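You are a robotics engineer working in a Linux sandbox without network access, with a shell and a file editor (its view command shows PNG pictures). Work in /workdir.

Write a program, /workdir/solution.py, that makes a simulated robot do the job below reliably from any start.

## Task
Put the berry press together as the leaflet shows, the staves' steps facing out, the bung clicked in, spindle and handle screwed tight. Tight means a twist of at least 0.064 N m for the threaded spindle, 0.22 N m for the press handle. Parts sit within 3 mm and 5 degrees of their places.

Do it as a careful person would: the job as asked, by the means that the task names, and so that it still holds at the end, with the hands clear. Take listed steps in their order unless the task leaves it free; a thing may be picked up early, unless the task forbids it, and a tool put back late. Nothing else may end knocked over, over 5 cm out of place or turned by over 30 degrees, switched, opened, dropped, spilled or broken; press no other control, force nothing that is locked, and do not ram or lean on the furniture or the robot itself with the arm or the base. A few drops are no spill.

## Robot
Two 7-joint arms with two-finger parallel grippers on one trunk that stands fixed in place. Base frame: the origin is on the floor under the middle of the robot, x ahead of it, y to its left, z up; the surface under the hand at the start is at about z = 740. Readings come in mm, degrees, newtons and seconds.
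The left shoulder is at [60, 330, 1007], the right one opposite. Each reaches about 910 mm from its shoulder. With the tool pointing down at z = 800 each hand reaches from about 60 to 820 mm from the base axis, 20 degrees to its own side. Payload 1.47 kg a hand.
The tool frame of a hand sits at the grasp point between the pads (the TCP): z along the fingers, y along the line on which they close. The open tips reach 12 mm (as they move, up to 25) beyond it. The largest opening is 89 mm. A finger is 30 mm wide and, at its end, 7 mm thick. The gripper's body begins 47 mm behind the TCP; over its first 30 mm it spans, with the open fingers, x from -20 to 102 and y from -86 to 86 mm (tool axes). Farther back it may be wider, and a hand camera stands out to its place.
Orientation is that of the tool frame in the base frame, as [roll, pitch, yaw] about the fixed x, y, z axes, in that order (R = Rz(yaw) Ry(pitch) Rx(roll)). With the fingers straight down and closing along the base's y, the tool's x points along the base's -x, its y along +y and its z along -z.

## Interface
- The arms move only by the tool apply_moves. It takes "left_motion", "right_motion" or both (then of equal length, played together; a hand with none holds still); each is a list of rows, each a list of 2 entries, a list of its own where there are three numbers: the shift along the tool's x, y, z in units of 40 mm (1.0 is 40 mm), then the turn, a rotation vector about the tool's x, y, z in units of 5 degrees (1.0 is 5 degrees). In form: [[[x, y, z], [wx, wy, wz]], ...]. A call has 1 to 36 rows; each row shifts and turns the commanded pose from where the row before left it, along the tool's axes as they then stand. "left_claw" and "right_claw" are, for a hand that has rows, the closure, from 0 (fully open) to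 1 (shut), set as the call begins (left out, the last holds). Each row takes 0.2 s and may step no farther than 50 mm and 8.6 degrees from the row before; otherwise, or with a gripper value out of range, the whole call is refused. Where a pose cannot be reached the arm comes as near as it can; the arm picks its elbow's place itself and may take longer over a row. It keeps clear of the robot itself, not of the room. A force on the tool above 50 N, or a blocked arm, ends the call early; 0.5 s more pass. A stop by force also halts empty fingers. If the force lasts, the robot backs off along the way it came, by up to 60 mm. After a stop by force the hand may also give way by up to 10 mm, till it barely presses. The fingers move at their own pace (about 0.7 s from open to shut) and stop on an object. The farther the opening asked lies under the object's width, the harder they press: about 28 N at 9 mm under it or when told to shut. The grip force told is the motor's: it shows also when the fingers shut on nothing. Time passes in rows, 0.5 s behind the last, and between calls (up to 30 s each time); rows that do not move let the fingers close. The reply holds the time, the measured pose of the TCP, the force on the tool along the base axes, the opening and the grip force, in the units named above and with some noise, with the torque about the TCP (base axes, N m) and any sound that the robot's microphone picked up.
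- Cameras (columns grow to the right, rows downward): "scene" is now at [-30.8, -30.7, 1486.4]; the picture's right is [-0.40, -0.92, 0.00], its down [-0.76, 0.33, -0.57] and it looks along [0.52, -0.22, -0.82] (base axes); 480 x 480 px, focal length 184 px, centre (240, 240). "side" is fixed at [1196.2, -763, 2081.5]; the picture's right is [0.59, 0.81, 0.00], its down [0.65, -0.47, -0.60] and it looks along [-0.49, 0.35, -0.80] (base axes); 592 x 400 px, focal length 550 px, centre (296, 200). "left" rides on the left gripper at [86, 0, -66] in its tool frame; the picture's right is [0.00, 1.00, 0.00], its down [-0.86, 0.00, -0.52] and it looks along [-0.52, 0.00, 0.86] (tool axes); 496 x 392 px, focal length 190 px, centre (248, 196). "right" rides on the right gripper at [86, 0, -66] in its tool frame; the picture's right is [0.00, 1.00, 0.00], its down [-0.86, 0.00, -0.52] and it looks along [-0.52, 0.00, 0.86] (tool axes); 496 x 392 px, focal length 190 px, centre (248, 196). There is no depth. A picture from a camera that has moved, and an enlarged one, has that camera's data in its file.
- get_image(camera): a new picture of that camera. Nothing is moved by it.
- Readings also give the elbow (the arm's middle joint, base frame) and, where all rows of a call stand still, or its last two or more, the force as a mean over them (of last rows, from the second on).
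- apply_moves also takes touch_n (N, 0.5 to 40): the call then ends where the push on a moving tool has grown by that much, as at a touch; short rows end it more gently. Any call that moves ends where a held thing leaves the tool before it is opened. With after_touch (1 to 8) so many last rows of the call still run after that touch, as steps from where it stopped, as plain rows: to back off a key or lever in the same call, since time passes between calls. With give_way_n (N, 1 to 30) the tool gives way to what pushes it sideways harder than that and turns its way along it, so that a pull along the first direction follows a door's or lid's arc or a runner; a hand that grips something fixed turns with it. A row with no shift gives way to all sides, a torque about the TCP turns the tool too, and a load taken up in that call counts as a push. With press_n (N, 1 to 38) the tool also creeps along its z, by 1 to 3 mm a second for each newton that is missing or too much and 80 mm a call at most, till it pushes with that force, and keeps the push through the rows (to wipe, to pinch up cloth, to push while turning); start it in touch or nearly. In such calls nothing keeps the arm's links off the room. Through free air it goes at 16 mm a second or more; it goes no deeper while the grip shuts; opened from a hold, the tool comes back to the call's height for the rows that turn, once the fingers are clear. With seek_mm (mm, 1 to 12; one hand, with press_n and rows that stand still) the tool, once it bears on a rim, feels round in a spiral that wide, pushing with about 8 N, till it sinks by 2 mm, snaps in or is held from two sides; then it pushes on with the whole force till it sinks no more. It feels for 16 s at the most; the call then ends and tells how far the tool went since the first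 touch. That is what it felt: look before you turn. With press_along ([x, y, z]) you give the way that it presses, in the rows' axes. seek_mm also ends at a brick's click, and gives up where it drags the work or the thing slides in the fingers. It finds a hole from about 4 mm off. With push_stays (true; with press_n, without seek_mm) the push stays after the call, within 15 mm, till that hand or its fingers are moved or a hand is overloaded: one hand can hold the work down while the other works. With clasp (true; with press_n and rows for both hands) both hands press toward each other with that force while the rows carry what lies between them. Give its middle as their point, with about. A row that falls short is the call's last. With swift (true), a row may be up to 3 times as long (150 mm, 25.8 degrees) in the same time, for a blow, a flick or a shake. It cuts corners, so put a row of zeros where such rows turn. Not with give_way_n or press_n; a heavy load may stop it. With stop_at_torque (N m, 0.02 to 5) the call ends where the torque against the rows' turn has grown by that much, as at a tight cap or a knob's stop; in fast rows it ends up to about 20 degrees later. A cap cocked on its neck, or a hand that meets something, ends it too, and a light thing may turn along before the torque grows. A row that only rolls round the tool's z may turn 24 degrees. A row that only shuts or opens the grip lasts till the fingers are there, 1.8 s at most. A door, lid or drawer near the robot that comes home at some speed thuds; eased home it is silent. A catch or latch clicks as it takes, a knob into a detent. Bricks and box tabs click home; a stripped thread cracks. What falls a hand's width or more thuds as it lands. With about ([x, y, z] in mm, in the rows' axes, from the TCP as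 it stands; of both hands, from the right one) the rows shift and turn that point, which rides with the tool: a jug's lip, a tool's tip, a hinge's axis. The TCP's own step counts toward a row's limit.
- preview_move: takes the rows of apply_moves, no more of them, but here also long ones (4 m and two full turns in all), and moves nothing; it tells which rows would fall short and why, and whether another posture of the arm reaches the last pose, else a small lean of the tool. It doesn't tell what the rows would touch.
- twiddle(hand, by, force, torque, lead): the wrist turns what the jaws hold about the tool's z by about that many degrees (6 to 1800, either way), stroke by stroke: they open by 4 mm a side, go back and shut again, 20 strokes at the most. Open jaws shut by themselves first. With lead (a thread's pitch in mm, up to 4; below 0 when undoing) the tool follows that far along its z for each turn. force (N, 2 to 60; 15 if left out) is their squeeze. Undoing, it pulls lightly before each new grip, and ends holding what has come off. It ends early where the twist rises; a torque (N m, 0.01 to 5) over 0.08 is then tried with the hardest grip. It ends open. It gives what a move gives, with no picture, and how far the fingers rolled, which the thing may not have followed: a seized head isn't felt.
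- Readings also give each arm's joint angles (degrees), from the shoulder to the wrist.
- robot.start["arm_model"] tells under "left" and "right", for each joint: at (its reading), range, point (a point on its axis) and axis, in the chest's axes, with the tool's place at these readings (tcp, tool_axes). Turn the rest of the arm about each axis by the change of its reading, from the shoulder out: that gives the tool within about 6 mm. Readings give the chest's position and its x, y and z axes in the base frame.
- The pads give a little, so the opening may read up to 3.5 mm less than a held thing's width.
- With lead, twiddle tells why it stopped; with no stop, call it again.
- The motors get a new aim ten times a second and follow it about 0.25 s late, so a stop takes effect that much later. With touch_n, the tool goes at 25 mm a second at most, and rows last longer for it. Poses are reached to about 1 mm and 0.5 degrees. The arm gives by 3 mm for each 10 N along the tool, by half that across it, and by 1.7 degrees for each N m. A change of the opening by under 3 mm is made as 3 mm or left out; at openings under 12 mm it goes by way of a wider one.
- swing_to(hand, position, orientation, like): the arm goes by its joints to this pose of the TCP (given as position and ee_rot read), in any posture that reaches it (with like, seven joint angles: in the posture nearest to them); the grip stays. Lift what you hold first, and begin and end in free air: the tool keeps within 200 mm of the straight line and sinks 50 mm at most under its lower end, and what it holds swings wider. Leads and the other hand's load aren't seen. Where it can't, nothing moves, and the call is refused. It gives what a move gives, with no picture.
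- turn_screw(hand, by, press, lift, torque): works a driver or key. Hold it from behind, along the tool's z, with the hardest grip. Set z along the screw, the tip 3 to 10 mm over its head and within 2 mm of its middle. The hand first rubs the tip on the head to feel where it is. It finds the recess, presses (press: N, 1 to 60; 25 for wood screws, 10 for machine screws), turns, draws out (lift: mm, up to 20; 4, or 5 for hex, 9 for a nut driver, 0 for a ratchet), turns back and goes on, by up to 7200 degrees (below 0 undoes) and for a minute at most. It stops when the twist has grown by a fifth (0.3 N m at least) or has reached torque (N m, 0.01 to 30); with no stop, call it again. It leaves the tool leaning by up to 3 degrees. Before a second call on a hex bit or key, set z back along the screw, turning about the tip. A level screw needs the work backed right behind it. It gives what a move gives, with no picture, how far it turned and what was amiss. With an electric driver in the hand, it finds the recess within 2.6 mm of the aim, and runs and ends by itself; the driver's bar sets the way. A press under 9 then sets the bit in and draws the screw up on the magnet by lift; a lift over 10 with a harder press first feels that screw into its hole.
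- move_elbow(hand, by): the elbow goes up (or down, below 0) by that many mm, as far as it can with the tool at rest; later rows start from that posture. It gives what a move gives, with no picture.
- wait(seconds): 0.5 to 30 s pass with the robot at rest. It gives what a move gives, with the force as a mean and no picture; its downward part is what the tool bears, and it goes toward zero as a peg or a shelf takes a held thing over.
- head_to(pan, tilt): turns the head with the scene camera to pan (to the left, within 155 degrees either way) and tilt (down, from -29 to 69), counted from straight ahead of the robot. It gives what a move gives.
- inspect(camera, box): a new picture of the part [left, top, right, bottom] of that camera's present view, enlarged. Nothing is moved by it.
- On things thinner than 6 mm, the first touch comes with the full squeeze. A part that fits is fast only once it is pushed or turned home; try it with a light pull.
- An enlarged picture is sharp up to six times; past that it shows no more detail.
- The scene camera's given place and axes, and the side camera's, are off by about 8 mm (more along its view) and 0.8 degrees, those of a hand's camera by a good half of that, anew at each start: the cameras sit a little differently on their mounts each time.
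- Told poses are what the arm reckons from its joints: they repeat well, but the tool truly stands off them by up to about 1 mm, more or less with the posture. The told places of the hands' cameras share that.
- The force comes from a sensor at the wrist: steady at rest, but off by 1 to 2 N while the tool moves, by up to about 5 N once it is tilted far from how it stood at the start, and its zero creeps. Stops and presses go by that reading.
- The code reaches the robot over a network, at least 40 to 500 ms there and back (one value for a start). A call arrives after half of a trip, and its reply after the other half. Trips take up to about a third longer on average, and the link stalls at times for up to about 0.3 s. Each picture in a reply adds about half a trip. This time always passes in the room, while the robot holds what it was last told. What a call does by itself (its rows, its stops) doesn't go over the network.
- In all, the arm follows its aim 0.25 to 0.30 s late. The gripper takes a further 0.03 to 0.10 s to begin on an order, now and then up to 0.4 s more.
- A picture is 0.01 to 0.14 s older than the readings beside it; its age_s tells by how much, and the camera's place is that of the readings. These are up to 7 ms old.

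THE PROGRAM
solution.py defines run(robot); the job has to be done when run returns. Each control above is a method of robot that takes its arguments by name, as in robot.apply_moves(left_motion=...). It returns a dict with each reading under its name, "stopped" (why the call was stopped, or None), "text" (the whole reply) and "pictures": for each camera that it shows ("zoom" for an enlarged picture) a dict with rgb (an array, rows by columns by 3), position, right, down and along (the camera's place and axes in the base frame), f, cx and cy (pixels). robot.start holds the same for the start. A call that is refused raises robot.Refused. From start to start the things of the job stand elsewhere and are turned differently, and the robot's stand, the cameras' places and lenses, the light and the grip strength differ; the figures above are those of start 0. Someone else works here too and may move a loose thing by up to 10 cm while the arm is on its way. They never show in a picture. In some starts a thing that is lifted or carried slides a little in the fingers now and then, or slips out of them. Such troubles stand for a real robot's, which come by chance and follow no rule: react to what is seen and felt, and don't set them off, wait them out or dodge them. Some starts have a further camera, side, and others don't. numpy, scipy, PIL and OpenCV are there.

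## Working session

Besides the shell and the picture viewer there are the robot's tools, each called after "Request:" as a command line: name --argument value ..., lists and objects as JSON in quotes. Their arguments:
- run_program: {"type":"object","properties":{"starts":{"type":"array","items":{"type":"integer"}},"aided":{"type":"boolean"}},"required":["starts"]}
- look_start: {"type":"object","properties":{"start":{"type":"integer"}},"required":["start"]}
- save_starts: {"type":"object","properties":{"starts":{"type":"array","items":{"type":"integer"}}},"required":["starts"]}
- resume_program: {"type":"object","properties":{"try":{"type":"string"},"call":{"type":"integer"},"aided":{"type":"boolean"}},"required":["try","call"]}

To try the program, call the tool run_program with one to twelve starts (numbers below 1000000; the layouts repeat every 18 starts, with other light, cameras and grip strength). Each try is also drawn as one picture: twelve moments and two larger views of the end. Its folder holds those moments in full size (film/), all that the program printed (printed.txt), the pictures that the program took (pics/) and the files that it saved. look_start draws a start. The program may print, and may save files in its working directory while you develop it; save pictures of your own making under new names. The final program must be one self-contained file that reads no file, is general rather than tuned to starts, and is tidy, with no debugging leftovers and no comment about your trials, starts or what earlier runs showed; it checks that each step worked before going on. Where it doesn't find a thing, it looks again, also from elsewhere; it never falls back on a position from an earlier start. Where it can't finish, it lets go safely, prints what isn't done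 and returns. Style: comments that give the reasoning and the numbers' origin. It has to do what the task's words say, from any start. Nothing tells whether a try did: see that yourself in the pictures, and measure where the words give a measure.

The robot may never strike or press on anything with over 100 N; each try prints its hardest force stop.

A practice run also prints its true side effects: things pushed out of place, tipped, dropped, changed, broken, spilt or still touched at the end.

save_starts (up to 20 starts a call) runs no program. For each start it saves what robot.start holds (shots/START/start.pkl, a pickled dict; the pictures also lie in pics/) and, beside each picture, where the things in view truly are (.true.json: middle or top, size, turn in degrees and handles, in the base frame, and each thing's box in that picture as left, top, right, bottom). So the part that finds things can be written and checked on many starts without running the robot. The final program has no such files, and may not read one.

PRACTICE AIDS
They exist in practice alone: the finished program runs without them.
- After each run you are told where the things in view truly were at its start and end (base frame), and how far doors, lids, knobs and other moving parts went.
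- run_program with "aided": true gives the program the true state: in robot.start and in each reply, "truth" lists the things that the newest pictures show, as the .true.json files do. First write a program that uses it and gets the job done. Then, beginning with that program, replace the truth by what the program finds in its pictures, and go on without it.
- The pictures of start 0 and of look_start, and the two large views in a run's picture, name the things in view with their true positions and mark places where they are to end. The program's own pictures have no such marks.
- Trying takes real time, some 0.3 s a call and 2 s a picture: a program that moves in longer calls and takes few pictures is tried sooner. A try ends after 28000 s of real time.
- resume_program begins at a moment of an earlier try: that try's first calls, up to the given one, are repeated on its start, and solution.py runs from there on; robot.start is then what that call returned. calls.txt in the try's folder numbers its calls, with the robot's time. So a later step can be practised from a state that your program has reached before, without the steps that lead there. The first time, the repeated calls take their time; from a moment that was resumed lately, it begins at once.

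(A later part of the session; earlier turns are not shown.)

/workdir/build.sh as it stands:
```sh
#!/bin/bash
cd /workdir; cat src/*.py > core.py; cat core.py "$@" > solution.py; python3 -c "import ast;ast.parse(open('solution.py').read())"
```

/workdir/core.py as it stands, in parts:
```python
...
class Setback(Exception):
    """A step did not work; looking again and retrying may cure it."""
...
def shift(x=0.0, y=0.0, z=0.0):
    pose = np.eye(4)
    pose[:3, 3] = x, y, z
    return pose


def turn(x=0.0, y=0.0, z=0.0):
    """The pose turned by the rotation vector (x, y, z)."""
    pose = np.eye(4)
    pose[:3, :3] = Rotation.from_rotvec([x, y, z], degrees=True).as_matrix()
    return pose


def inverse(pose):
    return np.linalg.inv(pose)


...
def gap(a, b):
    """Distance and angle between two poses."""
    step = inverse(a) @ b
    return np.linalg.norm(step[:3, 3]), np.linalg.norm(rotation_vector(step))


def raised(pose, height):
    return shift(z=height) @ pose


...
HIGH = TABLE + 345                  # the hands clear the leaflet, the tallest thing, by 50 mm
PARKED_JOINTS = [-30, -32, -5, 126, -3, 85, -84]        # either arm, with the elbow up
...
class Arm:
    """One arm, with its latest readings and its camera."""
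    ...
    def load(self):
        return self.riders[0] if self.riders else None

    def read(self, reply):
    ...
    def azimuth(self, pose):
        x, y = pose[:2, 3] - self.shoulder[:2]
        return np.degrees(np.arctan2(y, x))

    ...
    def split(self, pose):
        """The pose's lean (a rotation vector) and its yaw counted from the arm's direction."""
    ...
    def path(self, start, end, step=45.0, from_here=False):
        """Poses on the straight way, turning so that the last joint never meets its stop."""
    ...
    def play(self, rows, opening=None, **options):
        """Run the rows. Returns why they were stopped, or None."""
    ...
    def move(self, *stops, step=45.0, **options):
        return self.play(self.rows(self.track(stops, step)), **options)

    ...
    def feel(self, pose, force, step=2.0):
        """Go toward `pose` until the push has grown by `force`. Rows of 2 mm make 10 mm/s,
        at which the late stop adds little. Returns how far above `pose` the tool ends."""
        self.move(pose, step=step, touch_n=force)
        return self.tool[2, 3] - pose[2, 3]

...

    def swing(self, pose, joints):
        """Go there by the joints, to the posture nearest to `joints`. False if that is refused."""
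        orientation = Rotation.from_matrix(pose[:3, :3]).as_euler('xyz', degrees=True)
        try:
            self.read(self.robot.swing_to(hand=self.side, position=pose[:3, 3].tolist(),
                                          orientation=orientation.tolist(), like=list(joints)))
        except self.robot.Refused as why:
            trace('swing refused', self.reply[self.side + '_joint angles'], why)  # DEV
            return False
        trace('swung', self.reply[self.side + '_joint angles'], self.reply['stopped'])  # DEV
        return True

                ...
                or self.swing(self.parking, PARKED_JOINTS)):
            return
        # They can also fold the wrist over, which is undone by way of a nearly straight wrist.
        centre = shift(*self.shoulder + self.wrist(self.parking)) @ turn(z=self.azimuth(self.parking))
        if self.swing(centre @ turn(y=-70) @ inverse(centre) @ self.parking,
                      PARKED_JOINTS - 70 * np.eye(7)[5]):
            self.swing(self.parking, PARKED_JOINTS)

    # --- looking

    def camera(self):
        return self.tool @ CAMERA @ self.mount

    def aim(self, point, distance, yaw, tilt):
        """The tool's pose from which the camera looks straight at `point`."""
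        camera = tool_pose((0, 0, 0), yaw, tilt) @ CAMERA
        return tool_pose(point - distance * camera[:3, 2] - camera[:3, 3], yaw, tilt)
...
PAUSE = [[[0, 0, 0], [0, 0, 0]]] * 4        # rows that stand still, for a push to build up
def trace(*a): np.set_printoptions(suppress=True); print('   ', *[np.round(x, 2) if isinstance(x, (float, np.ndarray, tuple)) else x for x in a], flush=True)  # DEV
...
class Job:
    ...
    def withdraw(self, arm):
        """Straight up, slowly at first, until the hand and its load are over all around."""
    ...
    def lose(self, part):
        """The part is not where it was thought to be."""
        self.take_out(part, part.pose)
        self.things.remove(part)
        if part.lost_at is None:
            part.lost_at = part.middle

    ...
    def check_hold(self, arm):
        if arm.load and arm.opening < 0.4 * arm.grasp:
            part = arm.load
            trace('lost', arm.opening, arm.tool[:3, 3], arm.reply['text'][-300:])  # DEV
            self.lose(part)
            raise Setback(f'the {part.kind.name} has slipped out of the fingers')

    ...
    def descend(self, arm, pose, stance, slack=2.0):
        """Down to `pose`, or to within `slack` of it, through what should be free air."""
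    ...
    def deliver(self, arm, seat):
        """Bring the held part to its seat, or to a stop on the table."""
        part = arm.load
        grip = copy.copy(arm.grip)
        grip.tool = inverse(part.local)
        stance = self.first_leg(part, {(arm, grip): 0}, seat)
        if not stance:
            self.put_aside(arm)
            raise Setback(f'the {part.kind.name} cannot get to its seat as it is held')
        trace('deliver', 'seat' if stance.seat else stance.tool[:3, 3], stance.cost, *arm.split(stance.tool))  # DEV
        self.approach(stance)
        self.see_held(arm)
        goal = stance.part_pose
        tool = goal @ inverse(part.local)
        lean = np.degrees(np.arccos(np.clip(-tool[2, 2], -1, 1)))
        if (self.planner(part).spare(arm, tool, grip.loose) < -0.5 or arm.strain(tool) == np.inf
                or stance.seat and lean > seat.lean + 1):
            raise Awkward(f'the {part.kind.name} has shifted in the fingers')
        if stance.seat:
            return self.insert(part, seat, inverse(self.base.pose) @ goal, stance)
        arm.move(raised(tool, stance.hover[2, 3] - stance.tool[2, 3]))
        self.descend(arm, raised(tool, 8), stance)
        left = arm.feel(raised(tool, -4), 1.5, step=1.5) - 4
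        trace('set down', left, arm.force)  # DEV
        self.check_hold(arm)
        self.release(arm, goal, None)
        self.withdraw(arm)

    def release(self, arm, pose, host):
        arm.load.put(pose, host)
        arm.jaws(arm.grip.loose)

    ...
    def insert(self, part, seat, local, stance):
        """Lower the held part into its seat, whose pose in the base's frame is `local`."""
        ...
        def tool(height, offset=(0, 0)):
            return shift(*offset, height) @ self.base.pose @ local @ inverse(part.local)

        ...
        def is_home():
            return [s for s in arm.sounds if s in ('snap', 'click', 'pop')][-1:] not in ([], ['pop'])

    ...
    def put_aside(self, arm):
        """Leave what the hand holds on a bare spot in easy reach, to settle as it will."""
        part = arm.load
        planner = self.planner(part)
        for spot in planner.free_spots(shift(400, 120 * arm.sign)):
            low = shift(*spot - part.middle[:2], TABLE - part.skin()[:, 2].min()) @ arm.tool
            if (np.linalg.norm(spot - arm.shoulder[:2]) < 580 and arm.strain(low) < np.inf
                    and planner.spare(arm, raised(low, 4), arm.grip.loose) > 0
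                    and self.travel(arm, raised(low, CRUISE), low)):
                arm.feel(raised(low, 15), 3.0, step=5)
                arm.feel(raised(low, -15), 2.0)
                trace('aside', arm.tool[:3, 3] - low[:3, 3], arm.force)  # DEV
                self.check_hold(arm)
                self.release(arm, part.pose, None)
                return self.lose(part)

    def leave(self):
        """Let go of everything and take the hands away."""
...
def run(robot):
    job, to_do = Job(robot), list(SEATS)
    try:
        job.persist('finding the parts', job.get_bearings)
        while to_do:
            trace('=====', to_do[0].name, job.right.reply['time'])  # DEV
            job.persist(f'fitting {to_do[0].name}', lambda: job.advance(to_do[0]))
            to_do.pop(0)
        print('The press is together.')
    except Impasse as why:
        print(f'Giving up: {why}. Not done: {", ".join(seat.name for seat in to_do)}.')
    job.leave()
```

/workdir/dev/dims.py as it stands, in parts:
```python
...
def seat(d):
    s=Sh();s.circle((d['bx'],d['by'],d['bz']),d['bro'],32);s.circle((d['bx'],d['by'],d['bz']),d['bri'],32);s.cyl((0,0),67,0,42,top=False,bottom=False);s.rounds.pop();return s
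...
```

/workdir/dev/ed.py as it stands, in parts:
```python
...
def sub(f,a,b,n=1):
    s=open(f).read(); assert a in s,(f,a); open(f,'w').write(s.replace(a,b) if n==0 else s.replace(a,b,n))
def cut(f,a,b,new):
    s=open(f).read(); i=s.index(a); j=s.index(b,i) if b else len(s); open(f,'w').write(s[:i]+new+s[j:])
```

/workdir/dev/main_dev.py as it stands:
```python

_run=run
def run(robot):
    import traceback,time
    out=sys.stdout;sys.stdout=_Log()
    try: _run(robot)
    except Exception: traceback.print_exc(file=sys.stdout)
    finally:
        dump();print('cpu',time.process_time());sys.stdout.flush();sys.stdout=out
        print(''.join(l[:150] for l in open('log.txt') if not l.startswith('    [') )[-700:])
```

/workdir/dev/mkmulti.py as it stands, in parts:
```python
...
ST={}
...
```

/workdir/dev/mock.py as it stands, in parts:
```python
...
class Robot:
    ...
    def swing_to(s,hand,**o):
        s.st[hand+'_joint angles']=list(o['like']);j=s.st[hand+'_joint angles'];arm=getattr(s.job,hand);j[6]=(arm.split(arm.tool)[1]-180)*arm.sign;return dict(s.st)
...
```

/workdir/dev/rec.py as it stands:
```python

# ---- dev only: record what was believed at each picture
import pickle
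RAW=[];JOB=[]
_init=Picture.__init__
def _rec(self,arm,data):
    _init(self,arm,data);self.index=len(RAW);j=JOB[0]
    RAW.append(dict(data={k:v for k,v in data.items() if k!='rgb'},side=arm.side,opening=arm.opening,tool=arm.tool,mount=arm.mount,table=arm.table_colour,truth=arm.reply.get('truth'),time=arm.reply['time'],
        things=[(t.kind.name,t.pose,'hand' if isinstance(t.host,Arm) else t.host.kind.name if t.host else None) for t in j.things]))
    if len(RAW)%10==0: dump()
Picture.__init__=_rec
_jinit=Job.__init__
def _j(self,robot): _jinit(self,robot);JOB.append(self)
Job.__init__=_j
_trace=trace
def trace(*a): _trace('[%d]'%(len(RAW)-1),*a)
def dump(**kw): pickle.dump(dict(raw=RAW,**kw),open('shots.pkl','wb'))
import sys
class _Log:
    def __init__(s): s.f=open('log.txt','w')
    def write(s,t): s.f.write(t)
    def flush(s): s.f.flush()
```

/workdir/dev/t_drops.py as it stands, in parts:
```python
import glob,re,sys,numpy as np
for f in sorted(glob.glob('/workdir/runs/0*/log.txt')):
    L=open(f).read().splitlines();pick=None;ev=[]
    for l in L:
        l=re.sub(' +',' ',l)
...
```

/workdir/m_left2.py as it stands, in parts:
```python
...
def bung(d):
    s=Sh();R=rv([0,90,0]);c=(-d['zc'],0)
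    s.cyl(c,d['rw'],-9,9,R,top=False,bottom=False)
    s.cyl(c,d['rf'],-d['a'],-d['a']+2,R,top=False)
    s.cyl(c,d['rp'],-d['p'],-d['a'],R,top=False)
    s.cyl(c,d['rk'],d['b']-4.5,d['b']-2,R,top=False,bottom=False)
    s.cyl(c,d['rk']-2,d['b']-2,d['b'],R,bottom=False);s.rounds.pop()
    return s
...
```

```bash
cd /workdir && tail -22 runs/035_start229/calls.txt | cut -c1-260; python3 - <<'E'
import pickle,glob
f=sorted(glob.glob('shots/*/start.pkl'))[0]
s=pickle.load(open(f,'rb'))
print(s.keys()); import pprint; pprint.pprint(s['arm_model']['left'],width=160)
E
cat dev/mkmulti.py | cut -c1-200; cat dev/ed.py
```

```text
480 767.9 s apply_moves
481 768.8 s apply_moves
482 769.6 s apply_moves
483 770.5 s apply_moves
484 771.4 s apply_moves
485 772.3 s apply_moves
486 774.0 s apply_moves
487 775.0 s apply_moves
488 776.3 s apply_moves
489 776.5 s inspect
490 777.7 s apply_moves
491 777.9 s preview_move
492 779.2 s apply_moves
493 780.7 s apply_moves
494 783.1 s apply_moves
495 784.8 s apply_moves
496 786.2 s apply_moves
497 787.7 s apply_moves
498 789.2 s apply_moves
499 790.7 s apply_moves
500 792.2 s apply_moves
501 793.2 s apply_moves
dict_keys(['stopped', 'text', 'time', 'left_position', 'left_ee_rot', 'left_force', 'left_torque', 'left_gripper_width', 'left_gripper_force', 'left_joint angles', 'left_elbow', 'right_position', 'right_ee_rot', 'right_force', 'right_torque', 'right_gripper_width', 'right_gripper_force', 'right_joint angles', 'right_elbow', 'chest position', 'chest axes', 'head pan, tilt', 'pictures', 'arm_model'])
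{'at': [35.37, -8.98, 4.92, 112.7, 0.84, 76.13, -139.99],
 'axis': [[0.0, 0.0, -1.0],
          [0.5789, 0.8154, 0.0],
          [0.1273, -0.0904, -0.9877],
          [0.6459, 0.7633, 0.0134],
          [-0.7436, 0.625, 0.2377],
          [0.6433, 0.7656, -0.0008],
          [-0.0011, 0.002, 1.0]],
 'point': [[60.0, 330.0, 0.0],
           [60.0, 330.0, 0.0],
           [22.7, 356.5, 289.4],
           [62.2, 322.9, 297.6],
           [330.3, 96.2, 291.4],
           [330.3, 96.2, 291.4],
           [388.6, 47.1, 194.6]],
 'range': [[-175.0, 175.0], [-116.0, 118.0], [-175.0, 175.0], [-3.0, 181.0], [-175.0, 175.0], [-95.0, 178.0], [-175.0, 175.0]],
 'slides': [False, False, False, False, False, False, False],
 'tcp': [388.8, 46.8, 44.8],
 'tool_axes': [[-1.0, 0.0005, -0.0011], [0.0005, 1.0, -0.002], [0.0011, -0.002, -1.0]]}
"""mkmulti.py run:pic:seat:x,y,z ... : solution.py that goes on from these pictures' calls (chosen by the time), the seat's part being lost at x,y,z"""
import sys,pickle,re,subprocess,json,numpy as np
ST={}
for a in sys.argv[1:]:
    run,pic,seat,xyz=a.split(':')[:4];pic=int(pic)
    R=pickle.load(open('/workdir/runs/%s/shots.pkl'%run,'rb'))['raw'];r=R[pic]
    lines=[l.split() for l in open('/workdir/runs/%s/calls.txt'%run)]
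    call=[l for l in lines if l[-1] in('inspect','get_image')][pic]
    if len(a.split(':'))>4: call=lines[int(a.split(':')[4])-1]
    L=lambda a:None if a is None else np.array(a).tolist()
    last=lambda s,k:L(([x[k] for x in R[:pic+1] if x['side']==s] or [None])[-1])
    ST[float(call[1])]=dict(things=[(n,L(p),h) for n,p,h in r['things']],mounts={s:last(s,'mount') for s in('left','right')},tables={s:last(s,'table') for s in('left','right')},side=r['side'],seat=int
      lost=[float(x) for x in xyz.split(',')] if xyz else None,whole={s:{k:json.load(open('/workdir/runs/%s/pics/000_%s.json'%(run,s)))[k] for k in('f','cx','cy')} for s in('left','right')})
    print('resume try',run,'call',call[0],call[1])
src='STATES=%r\n'%ST+'''
_j2=Job.__init__
def _restore(job,robot):
    STATE=STATES[min(STATES,key=lambda t:abs(t-robot.start['time']))]
    robot.start.setdefault('pictures',{})
    for s,w in STATE['whole'].items(): robot.start['pictures'][s]=dict(w,rgb=np.zeros((392,496,3)))
    _j2(job,robot)
    pool=[job.base,job.leaflet]+job.inventory;got=[]
    for t in pool: t.put(STILL)
    for n,p,h in STATE['things']:
        t=next(t for t in pool if t.kind.name==n and t not in job.things);t.put(np.array(p));job.things.append(t);got.append((t,h))
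    for t,h in got:
        if h and h!='hand': t.put(t.pose,next(x for x in pool if x.kind.name==h))
    for s in 'left','right':
        a=getattr(job,s)
        if STATE['mounts'][s]: a.mount=np.array(STATE['mounts'][s]);a.table_colour=np.array(STATE['tables'][s]);a.calibrated=True
    b=job.base.pose[:2,3];job.area=(b+(-249,-643),(915,b[1]+643));job.bearings=True
    seat=SEATS[STATE['seat']];SEATS[:]=[seat];job.inventory=[t for t in job.inventory if t in job.things or t.kind is seat.kind]
    def go():
        if STATE['lost']:
            part=next(t for t in job.inventory if t not in job.things);part.lost_at=np.array(STATE['lost']);job.part=part
            part.haunts=[(job.base,raised(seat.pose,-seat.drop))]
            job.take_stock(job.overview())
        else:
            job.left.jaws(0);trace(job.left.reply['left_joint angles'],job.left.tool[:3,3]);job.park(job.left);trace(job.left.reply['left_joint angles']);SEATS[:]=[]
            raise Impasse('test over')
        return True
    job.get_bearings=go
Job.__init__=_restore
_run0=run
def run(robot):
    job=Job(robot)
    try:
        job.persist('finding',job.get_bearings);job.persist('fitting',lambda:job.advance(SEATS[0]));print('DONE')
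    except Impasse as why: print('Giving up',why)
'''
open('/tmp/state.py','w').write(src)
subprocess.run(['/workdir/build.sh','dev/rec.py','/tmp/state.py','dev/main_dev.py'])
A='/workdir/src/a_geometry.py';B='/workdir/src/b_parts.py';C='/workdir/src/c_arm.py';D='/workdir/src/d_vision.py';E='/workdir/src/e_plan.py';F='/workdir/src/f_job.py'
def sub(f,a,b,n=1):
    s=open(f).read(); assert a in s,(f,a); open(f,'w').write(s.replace(a,b) if n==0 else s.replace(a,b,n))
def cut(f,a,b,new):
    s=open(f).read(); i=s.index(a); j=s.index(b,i) if b else len(s); open(f,'w').write(s[:i]+new+s[j:])
```

View /workdir/runs/035_start229/film.png

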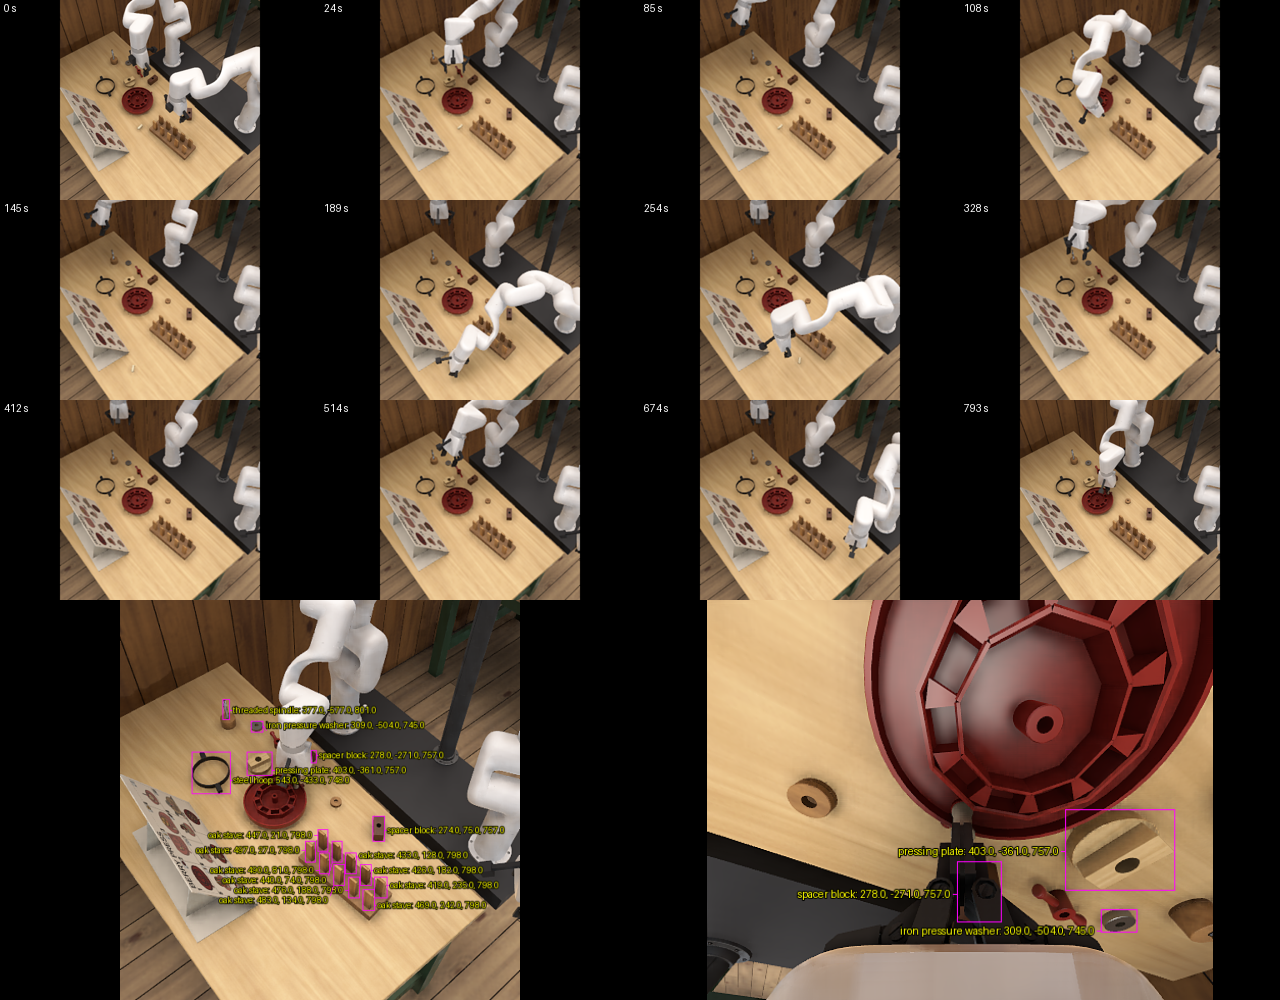

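```bash
cd /workdir && for d in runs/02[3-9]_* runs/03[0-2]_*; do [ -f $d/log.txt ] && echo -n "$(basename $d) " && grep -h "\] click\|^ *click" $d/log.txt | tail -1 | cut -c1-120; done | grep click; grep -l "did not click" runs/*/log.txt
```

```text
023_start109     [26] click 38 [ 375.  -248.7  822. ] [-13.2  -2.7  38.7] []
023_start110     [29] click 25 [ 474.1 -249.7  821.9] [-8.5 -3.3 23.1] ['snap']
023_start111     [58] click 18 [ 424.2 -249.7  821.4] [-6.  -0.9 16.2] ['snap']
023_start112     [29] click 18 [ 423.7 -149.4  821.3] [-6.8 -3.6 18.5] ['snap']
023_start113     [29] click 25 [ 424.7 -299.9  821.3] [-7.   0.2 23.9] ['snap']
023_start114     [31] click 18 [ 525.6 -149.2  821.5] [-5.9 -1.7 18.1] ['snap']
023_start115     [31] click 10 [ 423.9 -150.   821.2] [-1.  -2.1  9. ] ['snap']
023_start118     [31] click 25 [ 373.7 -300.7  821.5] [-8.8  0.9 24. ] ['snap']
023_start119     [46] click 10 [ 374.1 -199.6  821. ] [-3.2 -0.1 10. ] ['snap']
023_start120     [31] click 38 [ 477.6 -199.9  822.8] [-9.8 -3.9 37.5] []
023_start121     [118] click 38 [ 381.1 -195.8  825.9] [-3.7 -0.3 38.6] []
023_start122     [39] click 25 [ 373.4 -200.1  821.5] [-7.2 -3.6 22.4] ['snap']
025_start109     [36] click 38 [ 373.  -249.4  805.8] [-17.4  -3.3  38.3] []
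025_start112 026_start216     [35] click 18 [ 373.5 -249.6  821.6] [-7.4 -2.9 20.1] ['snap']
026_start217     [29] click 18 [ 372.4 -250.2  821.4] [-6.  -2.  19.7] ['snap']
026_start218     [32] click 25 [ 474.4 -250.4  821.3] [-9.6 -1.  23.3] ['snap']
026_start219     [35] click 25 [ 423.8 -250.   821.3] [-8.1 -1.1 25.1] ['snap']
026_start220     [32] click 25 [ 422.7 -149.8  821.6] [-8.1 -3.1 24.2] ['snap']
026_start221     [32] click 10 [ 423.7 -301.   821.5] [-1.4  0.1 10.3] ['snap']
026_start222     [35] click 18 [ 522.6 -149.8  821.4] [-6.6 -3.6 18.5] ['snap']
026_start223 026_start224     [35] click 25 [ 424.6 -197.9  821.2] [-8.4 -3.2 24.2] ['snap']
026_start225     [56] click 38 [ 474.9 -147.4  822.6] [-10.7  -7.2  38.3] []
026_start226     [35] click 25 [ 374.3 -299.8  821.3] [-6.8 -1.5 22.5] ['snap']
026_start227     [30] click 10 [ 373.3 -200.1  821.6] [-2.  -0.2  9.5] ['snap']
027_start222 028_start222 029_start226 030_start227 031_start227 032_start228 032_start229 032_start230     [66] click 18 [ 372.6 -201.4  820.7] [-4.  -1.3 16.7] ['snap']
032_start231     [32] click 18 [472.  -99.5 821.5] [-7.9 -3.3 19.5] ['snap']
032_start232     [71] click 18 [ 374.  -199.   821.5] [-6.7 -2.7 17.4] ['snap']
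032_start233     [30] click 25 [ 373.9 -199.3  821.7] [-9.1 -3.2 23.9] ['snap']
032_start234 032_start235     [26] click 38 [ 376.4 -248.3  822.4] [-11.5  -4.1  38.5] []
032_start236     [49] click 25 [ 474.6 -250.2  821.6] [-8.4 -1.2 23.6] ['snap']
032_start237     [45] click 25 [ 422.5 -249.9  821.3] [-10.4  -2.5  23.6] ['snap']
032_start238 032_start239     [48] click 10 [ 425.1 -299.7  821.1] [-2.6  0.4  8.9] ['snap']
runs/023_start121/log.txt
runs/025_start109/log.txt
```

```bash
cd /workdir && grep -n -B3 -A3 "\] click" runs/032_start235/log.txt | cut -c1-130 | head -20; awk '{print}' runs/032_start235/calls.txt | sed -n 62,84p | tr '\n' ';'; echo; grep -n -B2 -A2 "\] click" runs/026_start225/log.txt | cut -c1-130 | head -12; grep -n -B2 -A2 "\] click" runs/023_start109/log.txt | cut -c1-130 | head -12; grep -c . runs/023_start109/calls.txt; grep "=====" runs/023_start109/log.txt runs/032_start235/log.txt runs/023_start120/log.txt| grep plate
```

```text
51-    [25] insert [0. 0.] -0.8 [-0.3 -0.1  0.3] [ 0.63 -0.35]
52-    [26] seated bung 0.72 -0.1 1.93 [ 0.08 -1.23  0.  ]
53-    [26] top -0.5 [-0.3  0.2  0.5]
54:    [26] click 10 [ 373.5 -248.9  822.7] [-4.1 -1.  10.4] []
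55:    [26] click 18 [ 374.3 -248.8  822.6] [-5.5 -0.9 18.5] []
56:    [26] click 25 [ 375.6 -248.6  822.6] [-6.7 -2.4 26.3] []
57:    [26] click 30 [ 375.8 -248.4  822.6] [-7.8 -2.9 28.7] []
58:    [26] click 34 [ 376.1 -248.3  822.4] [-9.9 -3.4 33.7] []
59:    [26] click 38 [ 376.4 -248.3  822.4] [-11.5  -4.1  38.5] []
60-    [26] ===== the plate 204.4
61-    [26] pick plate [ 292.23 -536.22  757.  ] right grip 0 cost 0.08 0.39 direct yaw [0. 0. 0.] 187.56
62-    [27] sight 0.85 [ 0.6  -0.68  0.  ] 0.04
62 111.5 s apply_moves;63 117.3 s apply_moves;64 119.5 s apply_moves;65 120.4 s apply_moves;66 121.8 s apply_moves;67 123.0 s apply_moves;68 123.4 s preview_move;69 130.6 s apply_moves;70 130.6 s inspect;71 132.0 s apply_moves;72 138.3 s apply_moves;73 139.1 s apply_moves;74 140.2 s apply_moves;75 142.0 s apply_moves;76 143.2 s apply_moves;77 145.0 s move_elbow;78 145.1 s preview_move;79 149.6 s apply_moves;80 149.7 s inspect;81 150.6 s apply_moves;82 156.4 s apply_moves;83 158.5 s apply_moves;84 159.5 s apply_moves;
76-    [56] seated bung 0.71 -0.32 2.09 [ 0.07 -1.29  0.  ]
77-    [56] top -0.2 [-0.3 -0.8  0.3]
78:    [56] click 10 [ 473.1 -149.1  822.9] [-3.4 -2.1 10.1] []
79:    [56] click 18 [ 474.2 -148.   822.7] [-4.  -3.5 18.1] []
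80:    [56] click 25 [ 474.7 -147.8  822.6] [-5.5 -4.5 25. ] []
81:    [56] click 30 [ 474.7 -147.6  822.6] [-7.1 -5.6 30.1] []
82:    [56] click 34 [ 474.7 -147.4  822.6] [-8.6 -6.5 33. ] []
83:    [56] click 38 [ 474.9 -147.4  822.6] [-10.7  -7.2  38.3] []
84-    [56] ===== the plate 378.2
85-    [56] pick plate [ 653.51 -532.06  757.  ] right grip 0 cost 0.33 0.35 direct yaw [0. 0. 0.] 113.66
47-    [26] seated bung 0.69 0.76 1.88 [ 0.03 -0.67  0.  ]
48-    [26] top -0.7 [-0.5  0.2 -0.2]
49:    [26] click 10 [ 372.6 -249.3  822.2] [-3.6 -0.1  9.6] []
50:    [26] click 18 [ 373.9 -249.   822.1] [-5.5 -0.6 17.7] []
51:    [26] click 25 [ 374.7 -248.9  822.1] [-7.2 -1.3 24.4] []
52:    [26] click 30 [ 374.8 -248.8  822.1] [-9.2 -1.7 29. ] []
53:    [26] click 34 [ 374.9 -248.7  822.1] [-11.1  -2.2  33.9] []
54:    [26] click 38 [ 375.  -248.7  822. ] [-13.2  -2.7  38.7] []
55-    [26] ===== the plate 246.7
56-    [26] pick plate [ 292.48 -535.93  757.  ] right grip 0 cost 0.07 0.39 direct yaw [0. 0. 0.] 187.45
865
runs/023_start109/log.txt:    [26] ===== the plate 246.7
runs/032_start235/log.txt:    [26] ===== the plate 204.4
runs/023_start120/log.txt:    [31] ===== the plate 328.3
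```

```bash
cd /workdir && sed -n 85,108p runs/032_start235/calls.txt | tr '\n' ';'; cat > /tmp/clicktest.py <<'E'
def run(robot):
    arm = Arm(robot, 'right')
    np.set_printoptions(suppress=True, precision=1)
    print(arm.tool[:3, 3], arm.force)
    inward = -turn(z=arm.azimuth(arm.tool))[:3, 0]
    way = arm.tool[:3, :3].T @ (SLANT * inward - (0, 0, 1))
    for force in (10, 18, 25, 30, 34, 38):
        arm.play(PAUSE, press_n=force, press_along=(way / np.linalg.norm(way)).tolist())
        print(force, arm.tool[:3, 3], arm.force, arm.sounds)
    arm.move(raised(arm.tool, 30), step=8)
    print(arm.tool[:3, 3], arm.force, arm.sounds)
SLANT = 0.33
E
./build.sh /tmp/clicktest.py
```

```text
85 160.9 s apply_moves;86 161.7 s apply_moves;87 161.8 s preview_move;88 164.4 s apply_moves;89 164.5 s inspect;90 165.3 s apply_moves;91 171.3 s apply_moves;92 172.3 s apply_moves;93 174.1 s apply_moves;94 175.3 s apply_moves;95 175.3 s preview_move;96 177.1 s apply_moves;97 177.2 s inspect;98 178.1 s apply_moves;99 178.1 s inspect;100 182.8 s apply_moves;101 182.9 s inspect;102 184.0 s apply_moves;103 184.8 s apply_moves;104 186.5 s apply_moves;105 187.5 s apply_moves;106 188.9 s apply_moves;107 189.0 s inspect;108 190.2 s apply_moves;
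```

```bash
cd /workdir && sed -n 108,124p runs/032_start235/calls.txt | tr '\n' ';'
```

```text
108 190.2 s apply_moves;109 190.3 s preview_move;110 191.5 s apply_moves;111 192.8 s apply_moves;112 195.1 s apply_moves;113 196.5 s apply_moves;114 197.9 s apply_moves;115 199.2 s apply_moves;116 200.6 s apply_moves;117 202.0 s apply_moves;118 203.4 s apply_moves;119 204.4 s apply_moves;120 204.5 s preview_move;121 207.3 s apply_moves;122 207.3 s inspect;123 208.2 s apply_moves;124 214.2 s apply_moves;
```

Request:
resume_program --try "032_start235" --call 112 --aided true

```text
start 235: the program ran to its end; ended at 205 s after 7 calls; force stops 0; side effects: none; picture: runs/038_start235/film.png
truly, at the start (base frame, mm): oak stave middle [391.0, 158.0, 798.0], turned 174.0 degrees; oak stave middle [384.0, 104.0, 798.0], turned 174.0 degrees; oak stave middle [378.0, 51.0, 798.0], turned 174.0 degrees; oak stave middle [372.0, -3.0, 798.0], turned 174.0 degrees; oak stave middle [366.0, -57.0, 798.0], turned 174.0 degrees; oak stave middle [440.0, 152.0, 798.0], turned 174.0 degrees; oak stave middle [434.0, 99.0, 798.0], turned 174.0 degrees; oak stave middle [428.0, 45.0, 798.0], turned 174.0 degrees; oak stave middle [422.0, -9.0, 798.0], turned 174.0 degrees; oak stave middle [416.0, -62.0, 798.0], turned 174.0 degrees; steel hoop middle [467.0, -511.0, 748.0], turned 6.0 degrees; pressing plate middle [293.0, -537.0, 757.0], turned 146.0 degrees; spacer block middle [633.0, 118.0, 757.0], turned 19.0 degrees; spacer block middle [268.0, 7.0, 757.0], turned -117.0 degrees; iron pressure washer middle [467.0, -638.0, 745.0], turned 105.0 degrees; threaded spindle middle [379.0, -649.0, 801.0], turned -87.0 degrees
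truly, at the end (base frame, mm): oak stave middle [391.0, 158.0, 798.0], turned 174.0 degrees; oak stave middle [384.0, 104.0, 798.0], turned 174.0 degrees; oak stave middle [378.0, 51.0, 798.0], turned 174.0 degrees; oak stave middle [372.0, -3.0, 798.0], turned 174.0 degrees; oak stave middle [366.0, -57.0, 798.0], turned 174.0 degrees; oak stave middle [440.0, 152.0, 798.0], turned 174.0 degrees; oak stave middle [434.0, 99.0, 798.0], turned 174.0 degrees; oak stave middle [428.0, 45.0, 798.0], turned 174.0 degrees; oak stave middle [422.0, -9.0, 798.0], turned 174.0 degrees; oak stave middle [416.0, -62.0, 798.0], turned 174.0 degrees; steel hoop middle [467.0, -511.0, 748.0], turned 6.0 degrees; pressing plate middle [293.0, -537.0, 757.0], turned 146.0 degrees; spacer block middle [633.0, 118.0, 757.0], turned 19.0 degrees; spacer block middle [268.0, 7.0, 757.0], turned -117.0 degrees; iron pressure washer middle [467.0, -638.0, 745.0], turned 105.0 degrees; threaded spindle middle [379.0, -649.0, 801.0], turned -87.0 degrees
[ 372.6 -249.3  822.6] [-0.3  0.2  0.5]
10 [ 372.6 -249.3  822.5] [-2.7 -0.3 12.7] []
18 [ 372.8 -249.   822.4] [-4.3 -1.5 21.9] []
25 [ 373.2 -249.   822.3] [-5.4 -1.2 29.2] []
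30 [ 372.  -249.2  821.5] [-8.8 -3.1 34. ] ['snap']
34 [ 371.9 -249.1  821.5] [-9.6 -3.  38.3] ['snap']
38 [ 371.9 -249.   821.5] [-9.7 -4.2 42.4] ['snap']
[ 366.2 -250.7  830.9] [-0.2  0.1  0.2] ['snap']
```

```bash
cd /workdir && sed -i 's/SLANT = 0.33/SLANT = 0.6/' /tmp/clicktest.py && ./build.sh /tmp/clicktest.py
```

```text
(no output)
```

Request:
resume_program --try "032_start235" --call 112

```text
start 235: the program ran to its end; ended at 205 s after 7 calls; force stops 0; side effects: none; picture: runs/039_start235/film.png
truly, at the start (base frame, mm): oak stave middle [391.0, 158.0, 798.0], turned 174.0 degrees; oak stave middle [384.0, 104.0, 798.0], turned 174.0 degrees; oak stave middle [378.0, 51.0, 798.0], turned 174.0 degrees; oak stave middle [372.0, -3.0, 798.0], turned 174.0 degrees; oak stave middle [366.0, -57.0, 798.0], turned 174.0 degrees; oak stave middle [440.0, 152.0, 798.0], turned 174.0 degrees; oak stave middle [434.0, 99.0, 798.0], turned 174.0 degrees; oak stave middle [428.0, 45.0, 798.0], turned 174.0 degrees; oak stave middle [422.0, -9.0, 798.0], turned 174.0 degrees; oak stave middle [416.0, -62.0, 798.0], turned 174.0 degrees; steel hoop middle [467.0, -511.0, 748.0], turned 6.0 degrees; pressing plate middle [293.0, -537.0, 757.0], turned 146.0 degrees; spacer block middle [633.0, 118.0, 757.0], turned 19.0 degrees; spacer block middle [268.0, 7.0, 757.0], turned -117.0 degrees; iron pressure washer middle [467.0, -638.0, 745.0], turned 105.0 degrees; threaded spindle middle [379.0, -649.0, 801.0], turned -87.0 degrees
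truly, at the end (base frame, mm): oak stave middle [391.0, 158.0, 798.0], turned 174.0 degrees; oak stave middle [384.0, 104.0, 798.0], turned 174.0 degrees; oak stave middle [378.0, 51.0, 798.0], turned 174.0 degrees; oak stave middle [372.0, -3.0, 798.0], turned 174.0 degrees; oak stave middle [366.0, -57.0, 798.0], turned 174.0 degrees; oak stave middle [440.0, 152.0, 798.0], turned 174.0 degrees; oak stave middle [434.0, 99.0, 798.0], turned 174.0 degrees; oak stave middle [428.0, 45.0, 798.0], turned 174.0 degrees; oak stave middle [422.0, -9.0, 798.0], turned 174.0 degrees; oak stave middle [416.0, -62.0, 798.0], turned 174.0 degrees; steel hoop middle [467.0, -511.0, 748.0], turned 6.0 degrees; pressing plate middle [293.0, -537.0, 757.0], turned 146.0 degrees; spacer block middle [633.0, 118.0, 757.0], turned 19.0 degrees; spacer block middle [268.0, 7.0, 757.0], turned -117.0 degrees; iron pressure washer middle [467.0, -638.0, 745.0], turned 105.0 degrees; threaded spindle middle [379.0, -649.0, 801.0], turned -87.0 degrees
[ 372.6 -249.3  822.6] [-0.3  0.2  0.5]
10 [ 372.3 -249.   822.4] [-1.6 -0.7 13.6] []
18 [ 371.8 -248.9  822.3] [-1.3 -1.1 22.7] []
25 [ 371.8 -249.5  821.4] [-0.3 -1.8 28.8] ['snap']
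30 [ 371.7 -249.5  821.4] [ 0.1 -0.1 35.3] ['snap']
34 [ 371.5 -249.5  821.4] [ 1.8 -1.9 38.5] ['snap']
38 [ 371.5 -249.6  821.4] [ 0.7 -0.5 44.6] ['snap']
[ 358.7 -253.   827.4] [0.1 0.3 0. ] ['snap']
```

```bash
cd /workdir && rm -rf dev/src_039 && cp -r src dev/src_039 && python3 - <<'E'
import sys; sys.path.insert(0,'dev')
from ed import *
cut(F,"        for force in (10, 18, 25, 30, 34, 38):","        self.withdraw(arm)\n        if not is_home():",
'''        # Pushing straight down, the arm springs outward with a third of that force and cocks
        # the bung. Aimed 31 degrees toward the shoulder, the push is plumb and a sixth harder.
        slant = (inverse(arm.tool) @ turn(z=arm.azimuth(arm.tool)) @ turn(y=31))[:3, 2]
        for force in (9, 15, 21, 26, 31, 36):       # push fits take 5 to 35 N
            if not is_home():
                arm.play(PAUSE, press_n=force, press_along=(-slant).tolist())
                trace('click', force, arm.tool[:3, 3], arm.force, arm.sounds)  # DEV
        arm.play(PAUSE, press_n=1, press_along=(-slant).tolist())   # ease off the same way
        trace('eased', arm.tool[:3, 3], arm.force, arm.sounds)  # DEV
''')
sub(F,'''        self.descend(arm, raised(tool, 8), stance)
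        left = arm.feel(raised(tool, -4), 1.5, step=1.5) - 4
        trace('set down', left, arm.force)  # DEV
        self.check_hold(arm)
        self.release(arm, goal, None)
        self.withdraw(arm)
''','''        self.descend(arm, raised(tool, 35), stance)
        early = self.set_down(arm, tool)
        self.release(arm, goal, None)
        if abs(early) > 6 and not np.allclose(goal[2, 2], 1, atol=0.01) or abs(early) > 14:
            self.lose(part)
            raise Setback(f'the {part.kind.name} had shifted in the fingers')
        self.withdraw(arm)

    def set_down(self, arm, tool):
        """Lower the load until it touches. Returns how far above `tool` that was."""
        arm.feel(raised(tool, 8), 3.0, step=5)
        early = arm.feel(raised(tool, -10), 1.5, step=1.5) - 10
        trace('set down', early, arm.force)  # DEV
        self.check_hold(arm)
        return early
''')
sub(F,'''                arm.feel(raised(low, 15), 3.0, step=5)
                arm.feel(raised(low, -15), 2.0)
                trace('aside', arm.tool[:3, 3] - low[:3, 3], arm.force)  # DEV
                self.check_hold(arm)
''','''                self.set_down(arm, low)
''')
cut(C,"    def swing(self, pose, joints):","    # --- looking",
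'''    def forward(self, joints):
        """The tool's pose at these joint angles, by the arm model."""
        model, start = self.robot.start['arm_model'][self.side], self.robot.start
        pose = shift(*start['chest position'])
        for angle, at, point, axis in zip(joints, model['at'], model['point'], model['axis']):
            pose = pose @ shift(*point) @ turn(*(angle - at) * np.array(axis)) @ inverse(shift(*point))
        tool = shift(*model['tcp'])
        tool[:3, :3] = Rotation.from_matrix(np.transpose(model['tool_axes'])).as_matrix()
        return pose @ tool

    def swing(self, pose, joints):
        """Go there by the joints, to the posture nearest to `joints`. False if that is refused."""
        orientation = Rotation.from_matrix(pose[:3, :3]).as_euler('xyz', degrees=True)
        try:
            self.read(self.robot.swing_to(hand=self.side, position=pose[:3, 3].tolist(),
                                          orientation=orientation.tolist(), like=list(joints)))
        except self.robot.Refused as why:
            trace('swing refused', self.reply[self.side + '_joint angles'], why)  # DEV
            return False
        trace('swung', self.reply[self.side + '_joint angles'], self.reply['stopped'])  # DEV
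        return not self.reply['stopped']

    def unwind(self):
        """Take the parking place in the posture with the most freedom. Straight moves can leave
        the shoulder half a turn from that, with two of its joints near their stops."""
        joints = self.reply[self.side + '_joint angles']
        if (gap(self.tool, self.parking)[0] < 60
                and abs(np.subtract(joints, PARKED_JOINTS)).max() < 25
                or self.swing(self.parking, PARKED_JOINTS)):
            return
        # They can also fold the wrist over. Unfolding it takes the tool farther off the straight
        # line than one swing may, so it goes in stages, provided that they all stay high.
        stages = np.linspace(joints, PARKED_JOINTS, 6)[1:].tolist()
        poses = [self.forward(stage) for stage in stages]
        trace('stages', np.array([p[:3, 3] for p in poses]))  # DEV
        if all(pose[2, 3] > HIGH - 40 for pose in poses):
            all(map(self.swing, poses, stages))

''')
sub(F,'''Not done: {", ".join(seat.name for seat in to_do)}.')
    job.leave()''','''Not done: {", ".join(seat.name for seat in to_do)}.')
    finally:
        job.leave()''')
E
cat > /tmp/fk.py <<'E'
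import pickle,glob,sys
sys.path.insert(0,'/workdir')
from core import *
class R: pass
for f in sorted(glob.glob('/workdir/shots/*/start.pkl'))[:3]:
    r=R(); r.start=pickle.load(open(f,'rb'))
    for s in 'left','right':
        a=Arm(r,s); print(gap(a.forward(r.start[s+'_joint angles']),a.tool), a.forward(PARKED_JOINTS)[:3,3], gap(a.forward(PARKED_JOINTS),a.parking))
    a=Arm(r,'left');j=[-101.9, -5.5, 60.0, 100.4, -175.7, -82.1, 87.4]
    print(np.round([a.forward(x)[:3,3] for x in np.linspace(j,PARKED_JOINTS,6)]))
E
./build.sh && python3 /tmp/fk.py; sed -n 1,60p src/a_geometry.py
```

```text
(np.float64(0.3596982584413264), np.float64(0.06624281501186934)) [ 312.6424304   521.92371147 1090.40027319] (np.float64(6.3123731429018175), np.float64(0.9742475998417983))
(np.float64(0.28686204015621486), np.float64(0.04838459813114154)) [ 312.57929273 -521.69049116 1090.39659108] (np.float64(6.215601867927802), np.float64(0.9792092988093021))
[[ 310.  521. 1085.]
 [ 502.  497. 1115.]
 [ 586.  550. 1248.]
 [ 513.  651. 1314.]
 [ 386.  673. 1217.]
 [ 313.  522. 1090.]]
(np.float64(0.3954875314727888), np.float64(0.04430340920550674)) [ 312.49555664  521.91798066 1090.53601781] (np.float64(6.368198013075046), np.float64(0.9735174630874017))
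(np.float64(0.2624558445746876), np.float64(0.07506321710773627)) [ 312.43052829 -521.85320056 1090.44578799] (np.float64(6.2448720524826475), np.float64(0.9647198278170662))
[[ 310.  521. 1085.]
 [ 502.  497. 1115.]
 [ 586.  550. 1248.]
 [ 512.  651. 1315.]
 [ 386.  673. 1217.]
 [ 312.  522. 1091.]]
(np.float64(0.6449433668498119), np.float64(0.026741867464449957)) [ 312.69294237  521.94095898 1090.27292291] (np.float64(6.230808644850975), np.float64(0.9685087197401218))
(np.float64(0.3708967968246615), np.float64(0.11554124692954437)) [ 312.68381879 -521.63352074 1090.27778431] (np.float64(6.142172298945118), np.float64(0.9686216612372721))
[[ 310.  521. 1085.]
 [ 502.  497. 1115.]
 [ 586.  550. 1248.]
 [ 513.  652. 1314.]
 [ 386.  673. 1217.]
 [ 313.  522. 1090.]]
"""Put the berry press together.

Every part has a small CAD-like model. The hand cameras find the parts by matching the
models' edges, a planner picks grips that are within reach and clear of the neighbours, and
each part is set in by touch. The right hand assembles. The left hand only passes on what
the right cannot reach, by way of a free spot on the table.

Lengths are in mm, angles in degrees, forces in N. A pose is a 4 x 4 matrix.
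"""
import copy
import re
from collections import namedtuple
from itertools import product

import cv2
import numpy as np
from numpy.lib.stride_tricks import sliding_window_view
from scipy.spatial import ConvexHull, cKDTree
from scipy.spatial.transform import Rotation

TABLE = 740.0                       # height of the table top, from the task


class Setback(Exception):
    """A step did not work; looking again and retrying may cure it."""


class Awkward(Setback):
    """The hand cannot do it from this stance; it takes a new plan, but no new look."""


class Impasse(Exception):
    """The job cannot go on."""


# ------------------------------------------------------------------------------ geometry

def shift(x=0.0, y=0.0, z=0.0):
    pose = np.eye(4)
    pose[:3, 3] = x, y, z
    return pose


def turn(x=0.0, y=0.0, z=0.0):
    """The pose turned by the rotation vector (x, y, z)."""
    pose = np.eye(4)
    pose[:3, :3] = Rotation.from_rotvec([x, y, z], degrees=True).as_matrix()
    return pose


def inverse(pose):
    return np.linalg.inv(pose)


def carry(pose, points):
    """Points given in the frame `pose`, expressed in its parent frame."""
    return np.asarray(points, float) @ pose[:3, :3].T + pose[:3, 3]


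def rotation_vector(pose):
```

```bash
cd /workdir && python3 - <<'E'
import sys; sys.path.insert(0,'dev')
from ed import *
sub(F,"        if abs(early) > 6 and not np.allclose(goal[2, 2], 1, atol=0.01) or abs(early) > 14:","        if abs(early) > 8:")
sub('/workdir/dev/mkmulti.py',"src='STATES=%r\\n'%ST+'''","import glob\nsrc='MODEL=%r\\n'%pickle.load(open(sorted(glob.glob('/workdir/shots/*/start.pkl'))[0],'rb'))['arm_model']+'STATES=%r\\n'%ST+'''")
sub('/workdir/dev/mkmulti.py',"    robot.start.setdefault('pictures',{})","    robot.start.setdefault('pictures',{});robot.start.setdefault('arm_model',MODEL)")
E
history >/dev/null; grep -n "" runs/032_start239/calls.txt | sed -n 80,86p; python3 - <<'E'
import re
lines=[l.split() for l in open('/workdir/runs/032_start239/calls.txt')]
print([ (i,l) for i,l in enumerate([l for l in lines if l[-1] in('inspect','get_image')]) if 60<int(l[0])<90])
lines=[l.split() for l in open('/workdir/runs/032_start229/calls.txt')]
print([ (i,l) for i,l in enumerate([l for l in lines if l[-1] in('inspect','get_image')]) if 55<int(l[0])<70])
E
for r in 238 237 235; do echo == $r; grep -n "=====\|Setback\|Giving" runs/032_start$r/log.txt | cut -c1-120 | head -40 | tr '\n' ';' ; done
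```

```text
80:80 131.9 s apply_moves
81:81 132.0 s preview_move
82:82 132.8 s apply_moves
83:83 133.0 s preview_move
84:84 133.1 s preview_move
85:85 134.3 s apply_moves
86:86 134.4 s preview_move
[(23, ['63', '105.9', 's', 'inspect']), (24, ['67', '112.3', 's', 'inspect'])]
[(19, ['64', '121.8', 's', 'inspect']), (20, ['65', '122.0', 's', 'inspect']), (21, ['66', '122.3', 's', 'inspect']), (22, ['67', '122.5', 's', 'inspect'])]
== 238
26:    [17] ===== the bung 57.0;29:Setback in fitting the bung: the bung is not where it was.;58:Setback in fitting the bung: the bung has slipped out of the fingers.;78:Setback in fitting the bung: there is no way to get the bung to its seat.;101:Setback in fitting the bung: the bung is not where it was.;126:Setback in fitting the bung: the bung lies otherwise than it seemed.;130:Setback in fitting the bung: the bung lies otherwise than it seemed.;134:Setback in fitting the bung: the bung lies otherwise than it seemed.;138:Setback in fitting the bung: the bung lies otherwise than it seemed.;143:Setback in fitting the bung: the fingers did not get the bung.;166:Setback in fitting the bung: the left arm fell short of its aim.;170:Setback in fitting the bung: the bung lies otherwise than it seemed.;175:Setback in fitting the bung: the fingers did not get the bung.;200:Setback in fitting the bung: the bung is not where it was.;202:    [136] ===== the plate 715.8;216:Setback in fitting the plate: the plate has slipped out of the fingers.;241:Setback in fitting the plate: there is no way to get the plate to its seat.;261:Setback in fitting the plate: there is no way to get the plate to its seat.;304:Setback in fitting the plate: there is no way to get the plate to its seat.;348:Setback in fitting the plate: there is no way to get the plate to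 its seat.;393:Setback in fitting the plate: there is no way to get the plate to its seat.;436:Setback in fitting the plate: there is no way to get the plate to its seat.;437:Giving up: fitting the plate did not succeed. Not done: the plate, the spindle, stave 1, stave 2, stave 3, stave 4, ;== 237
26:    [17] ===== the bung 49.0;70:Setback in fitting the bung: the bung would not enter its seat.;81:    [45] ===== the plate 334.6;98:    [50] ===== the spindle 399.4;127:    [56] ===== stave 1 646.0;140:    [61] ===== stave 2 687.3;153:    [66] ===== stave 3 731.5;166:    [71] ===== stave 4 769.7;179:    [76] ===== stave 5 806.8;191:    [81] ===== stave 6 850.1;204:    [86] ===== stave 7 893.0;217:    [91] ===== stave 8 935.4;238:    [98] ===== stave 9 1019.0;260:    [105] ===== stave 10 1102.3;281:    [112] ===== the hoop 1184.3;329:    [127] ===== the lower block 1339.5;342:Setback in fitting the lower block: the block has slipped out of the fingers.;344:Setback in fitting the lower block: there is no way to get the block to its seat.;354:    [156] ===== the upper block 1456.9;355:Setback in fitting the upper block: there is no way to get the block to its seat.;371:Setback in fitting the upper block: the block is not where it was.;382:Setback in fitting the upper block: there is no way to get the block to its seat.;400:Setback in fitting the upper block: there is no way to get the block to its seat.;422:Setback in fitting the upper block: the block is not where it was.;435:Setback in fitting the upper block: there is no way to get the block to its seat.;456:Setback in fitting the upper block: the block is not where it was.;457:Giving up: fitting the upper block did not succeed. Not done: the upper block, the washer, the handle.;== 235
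26:    [17] ===== the bung 48.9;60:    [26] ===== the plate 204.4;78:Setback in fitting the plate: the plate has slipped out of the fingers.;98:Setback in fitting the plate: the plate has slipped out of the fingers.;113:    [72] ===== the spindle 443.5;141:    [78] ===== stave 1 692.7;158:Setback in fitting stave 1: the stave has slipped out of the fingers.;177:    [103] ===== stave 2 867.3;189:    [108] ===== stave 3 905.2;201:    [113] ===== stave 4 944.3;216:Setback in fitting stave 4: the stave has slipped out of the fingers.;249:    [135] ===== stave 5 1143.8;261:    [140] ===== stave 6 1182.2;274:    [145] ===== stave 7 1228.0;290:    [150] ===== stave 8 1286.8;303:    [155] ===== stave 9 1327.3;320:Setback in fitting stave 9: the stave has slipped out of the fingers.;346:Setback in fitting stave 9: there is no way to get the stave to its seat.;377:    [197] ===== stave 10 1584.0;378:Setback in fitting stave 10: there is no way to get the stave to its seat.;423:    [224] ===== the hoop 1833.7;453:    [233] ===== the lower block 1922.5;469:Setback in fitting the lower block: the block has slipped out of the fingers.;478:Setback in fitting the lower block: the right hand met something on its way down.;479:Setback in fitting the lower block: there is no way to get the block to its seat.;480:Setback in fitting the lower block: there is no way to get the block to its seat.;481:Setback in fitting the lower block: there is no way to get the block to its seat.;499:Setback in fitting the lower block: there is no way to get the block to its seat.;509:Setback in fitting the lower block: there is no way to get the block to its seat.;510:Giving up: fitting the lower block did not succeed. Not done: the lower block, the upper block, the washer, the hand;
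```

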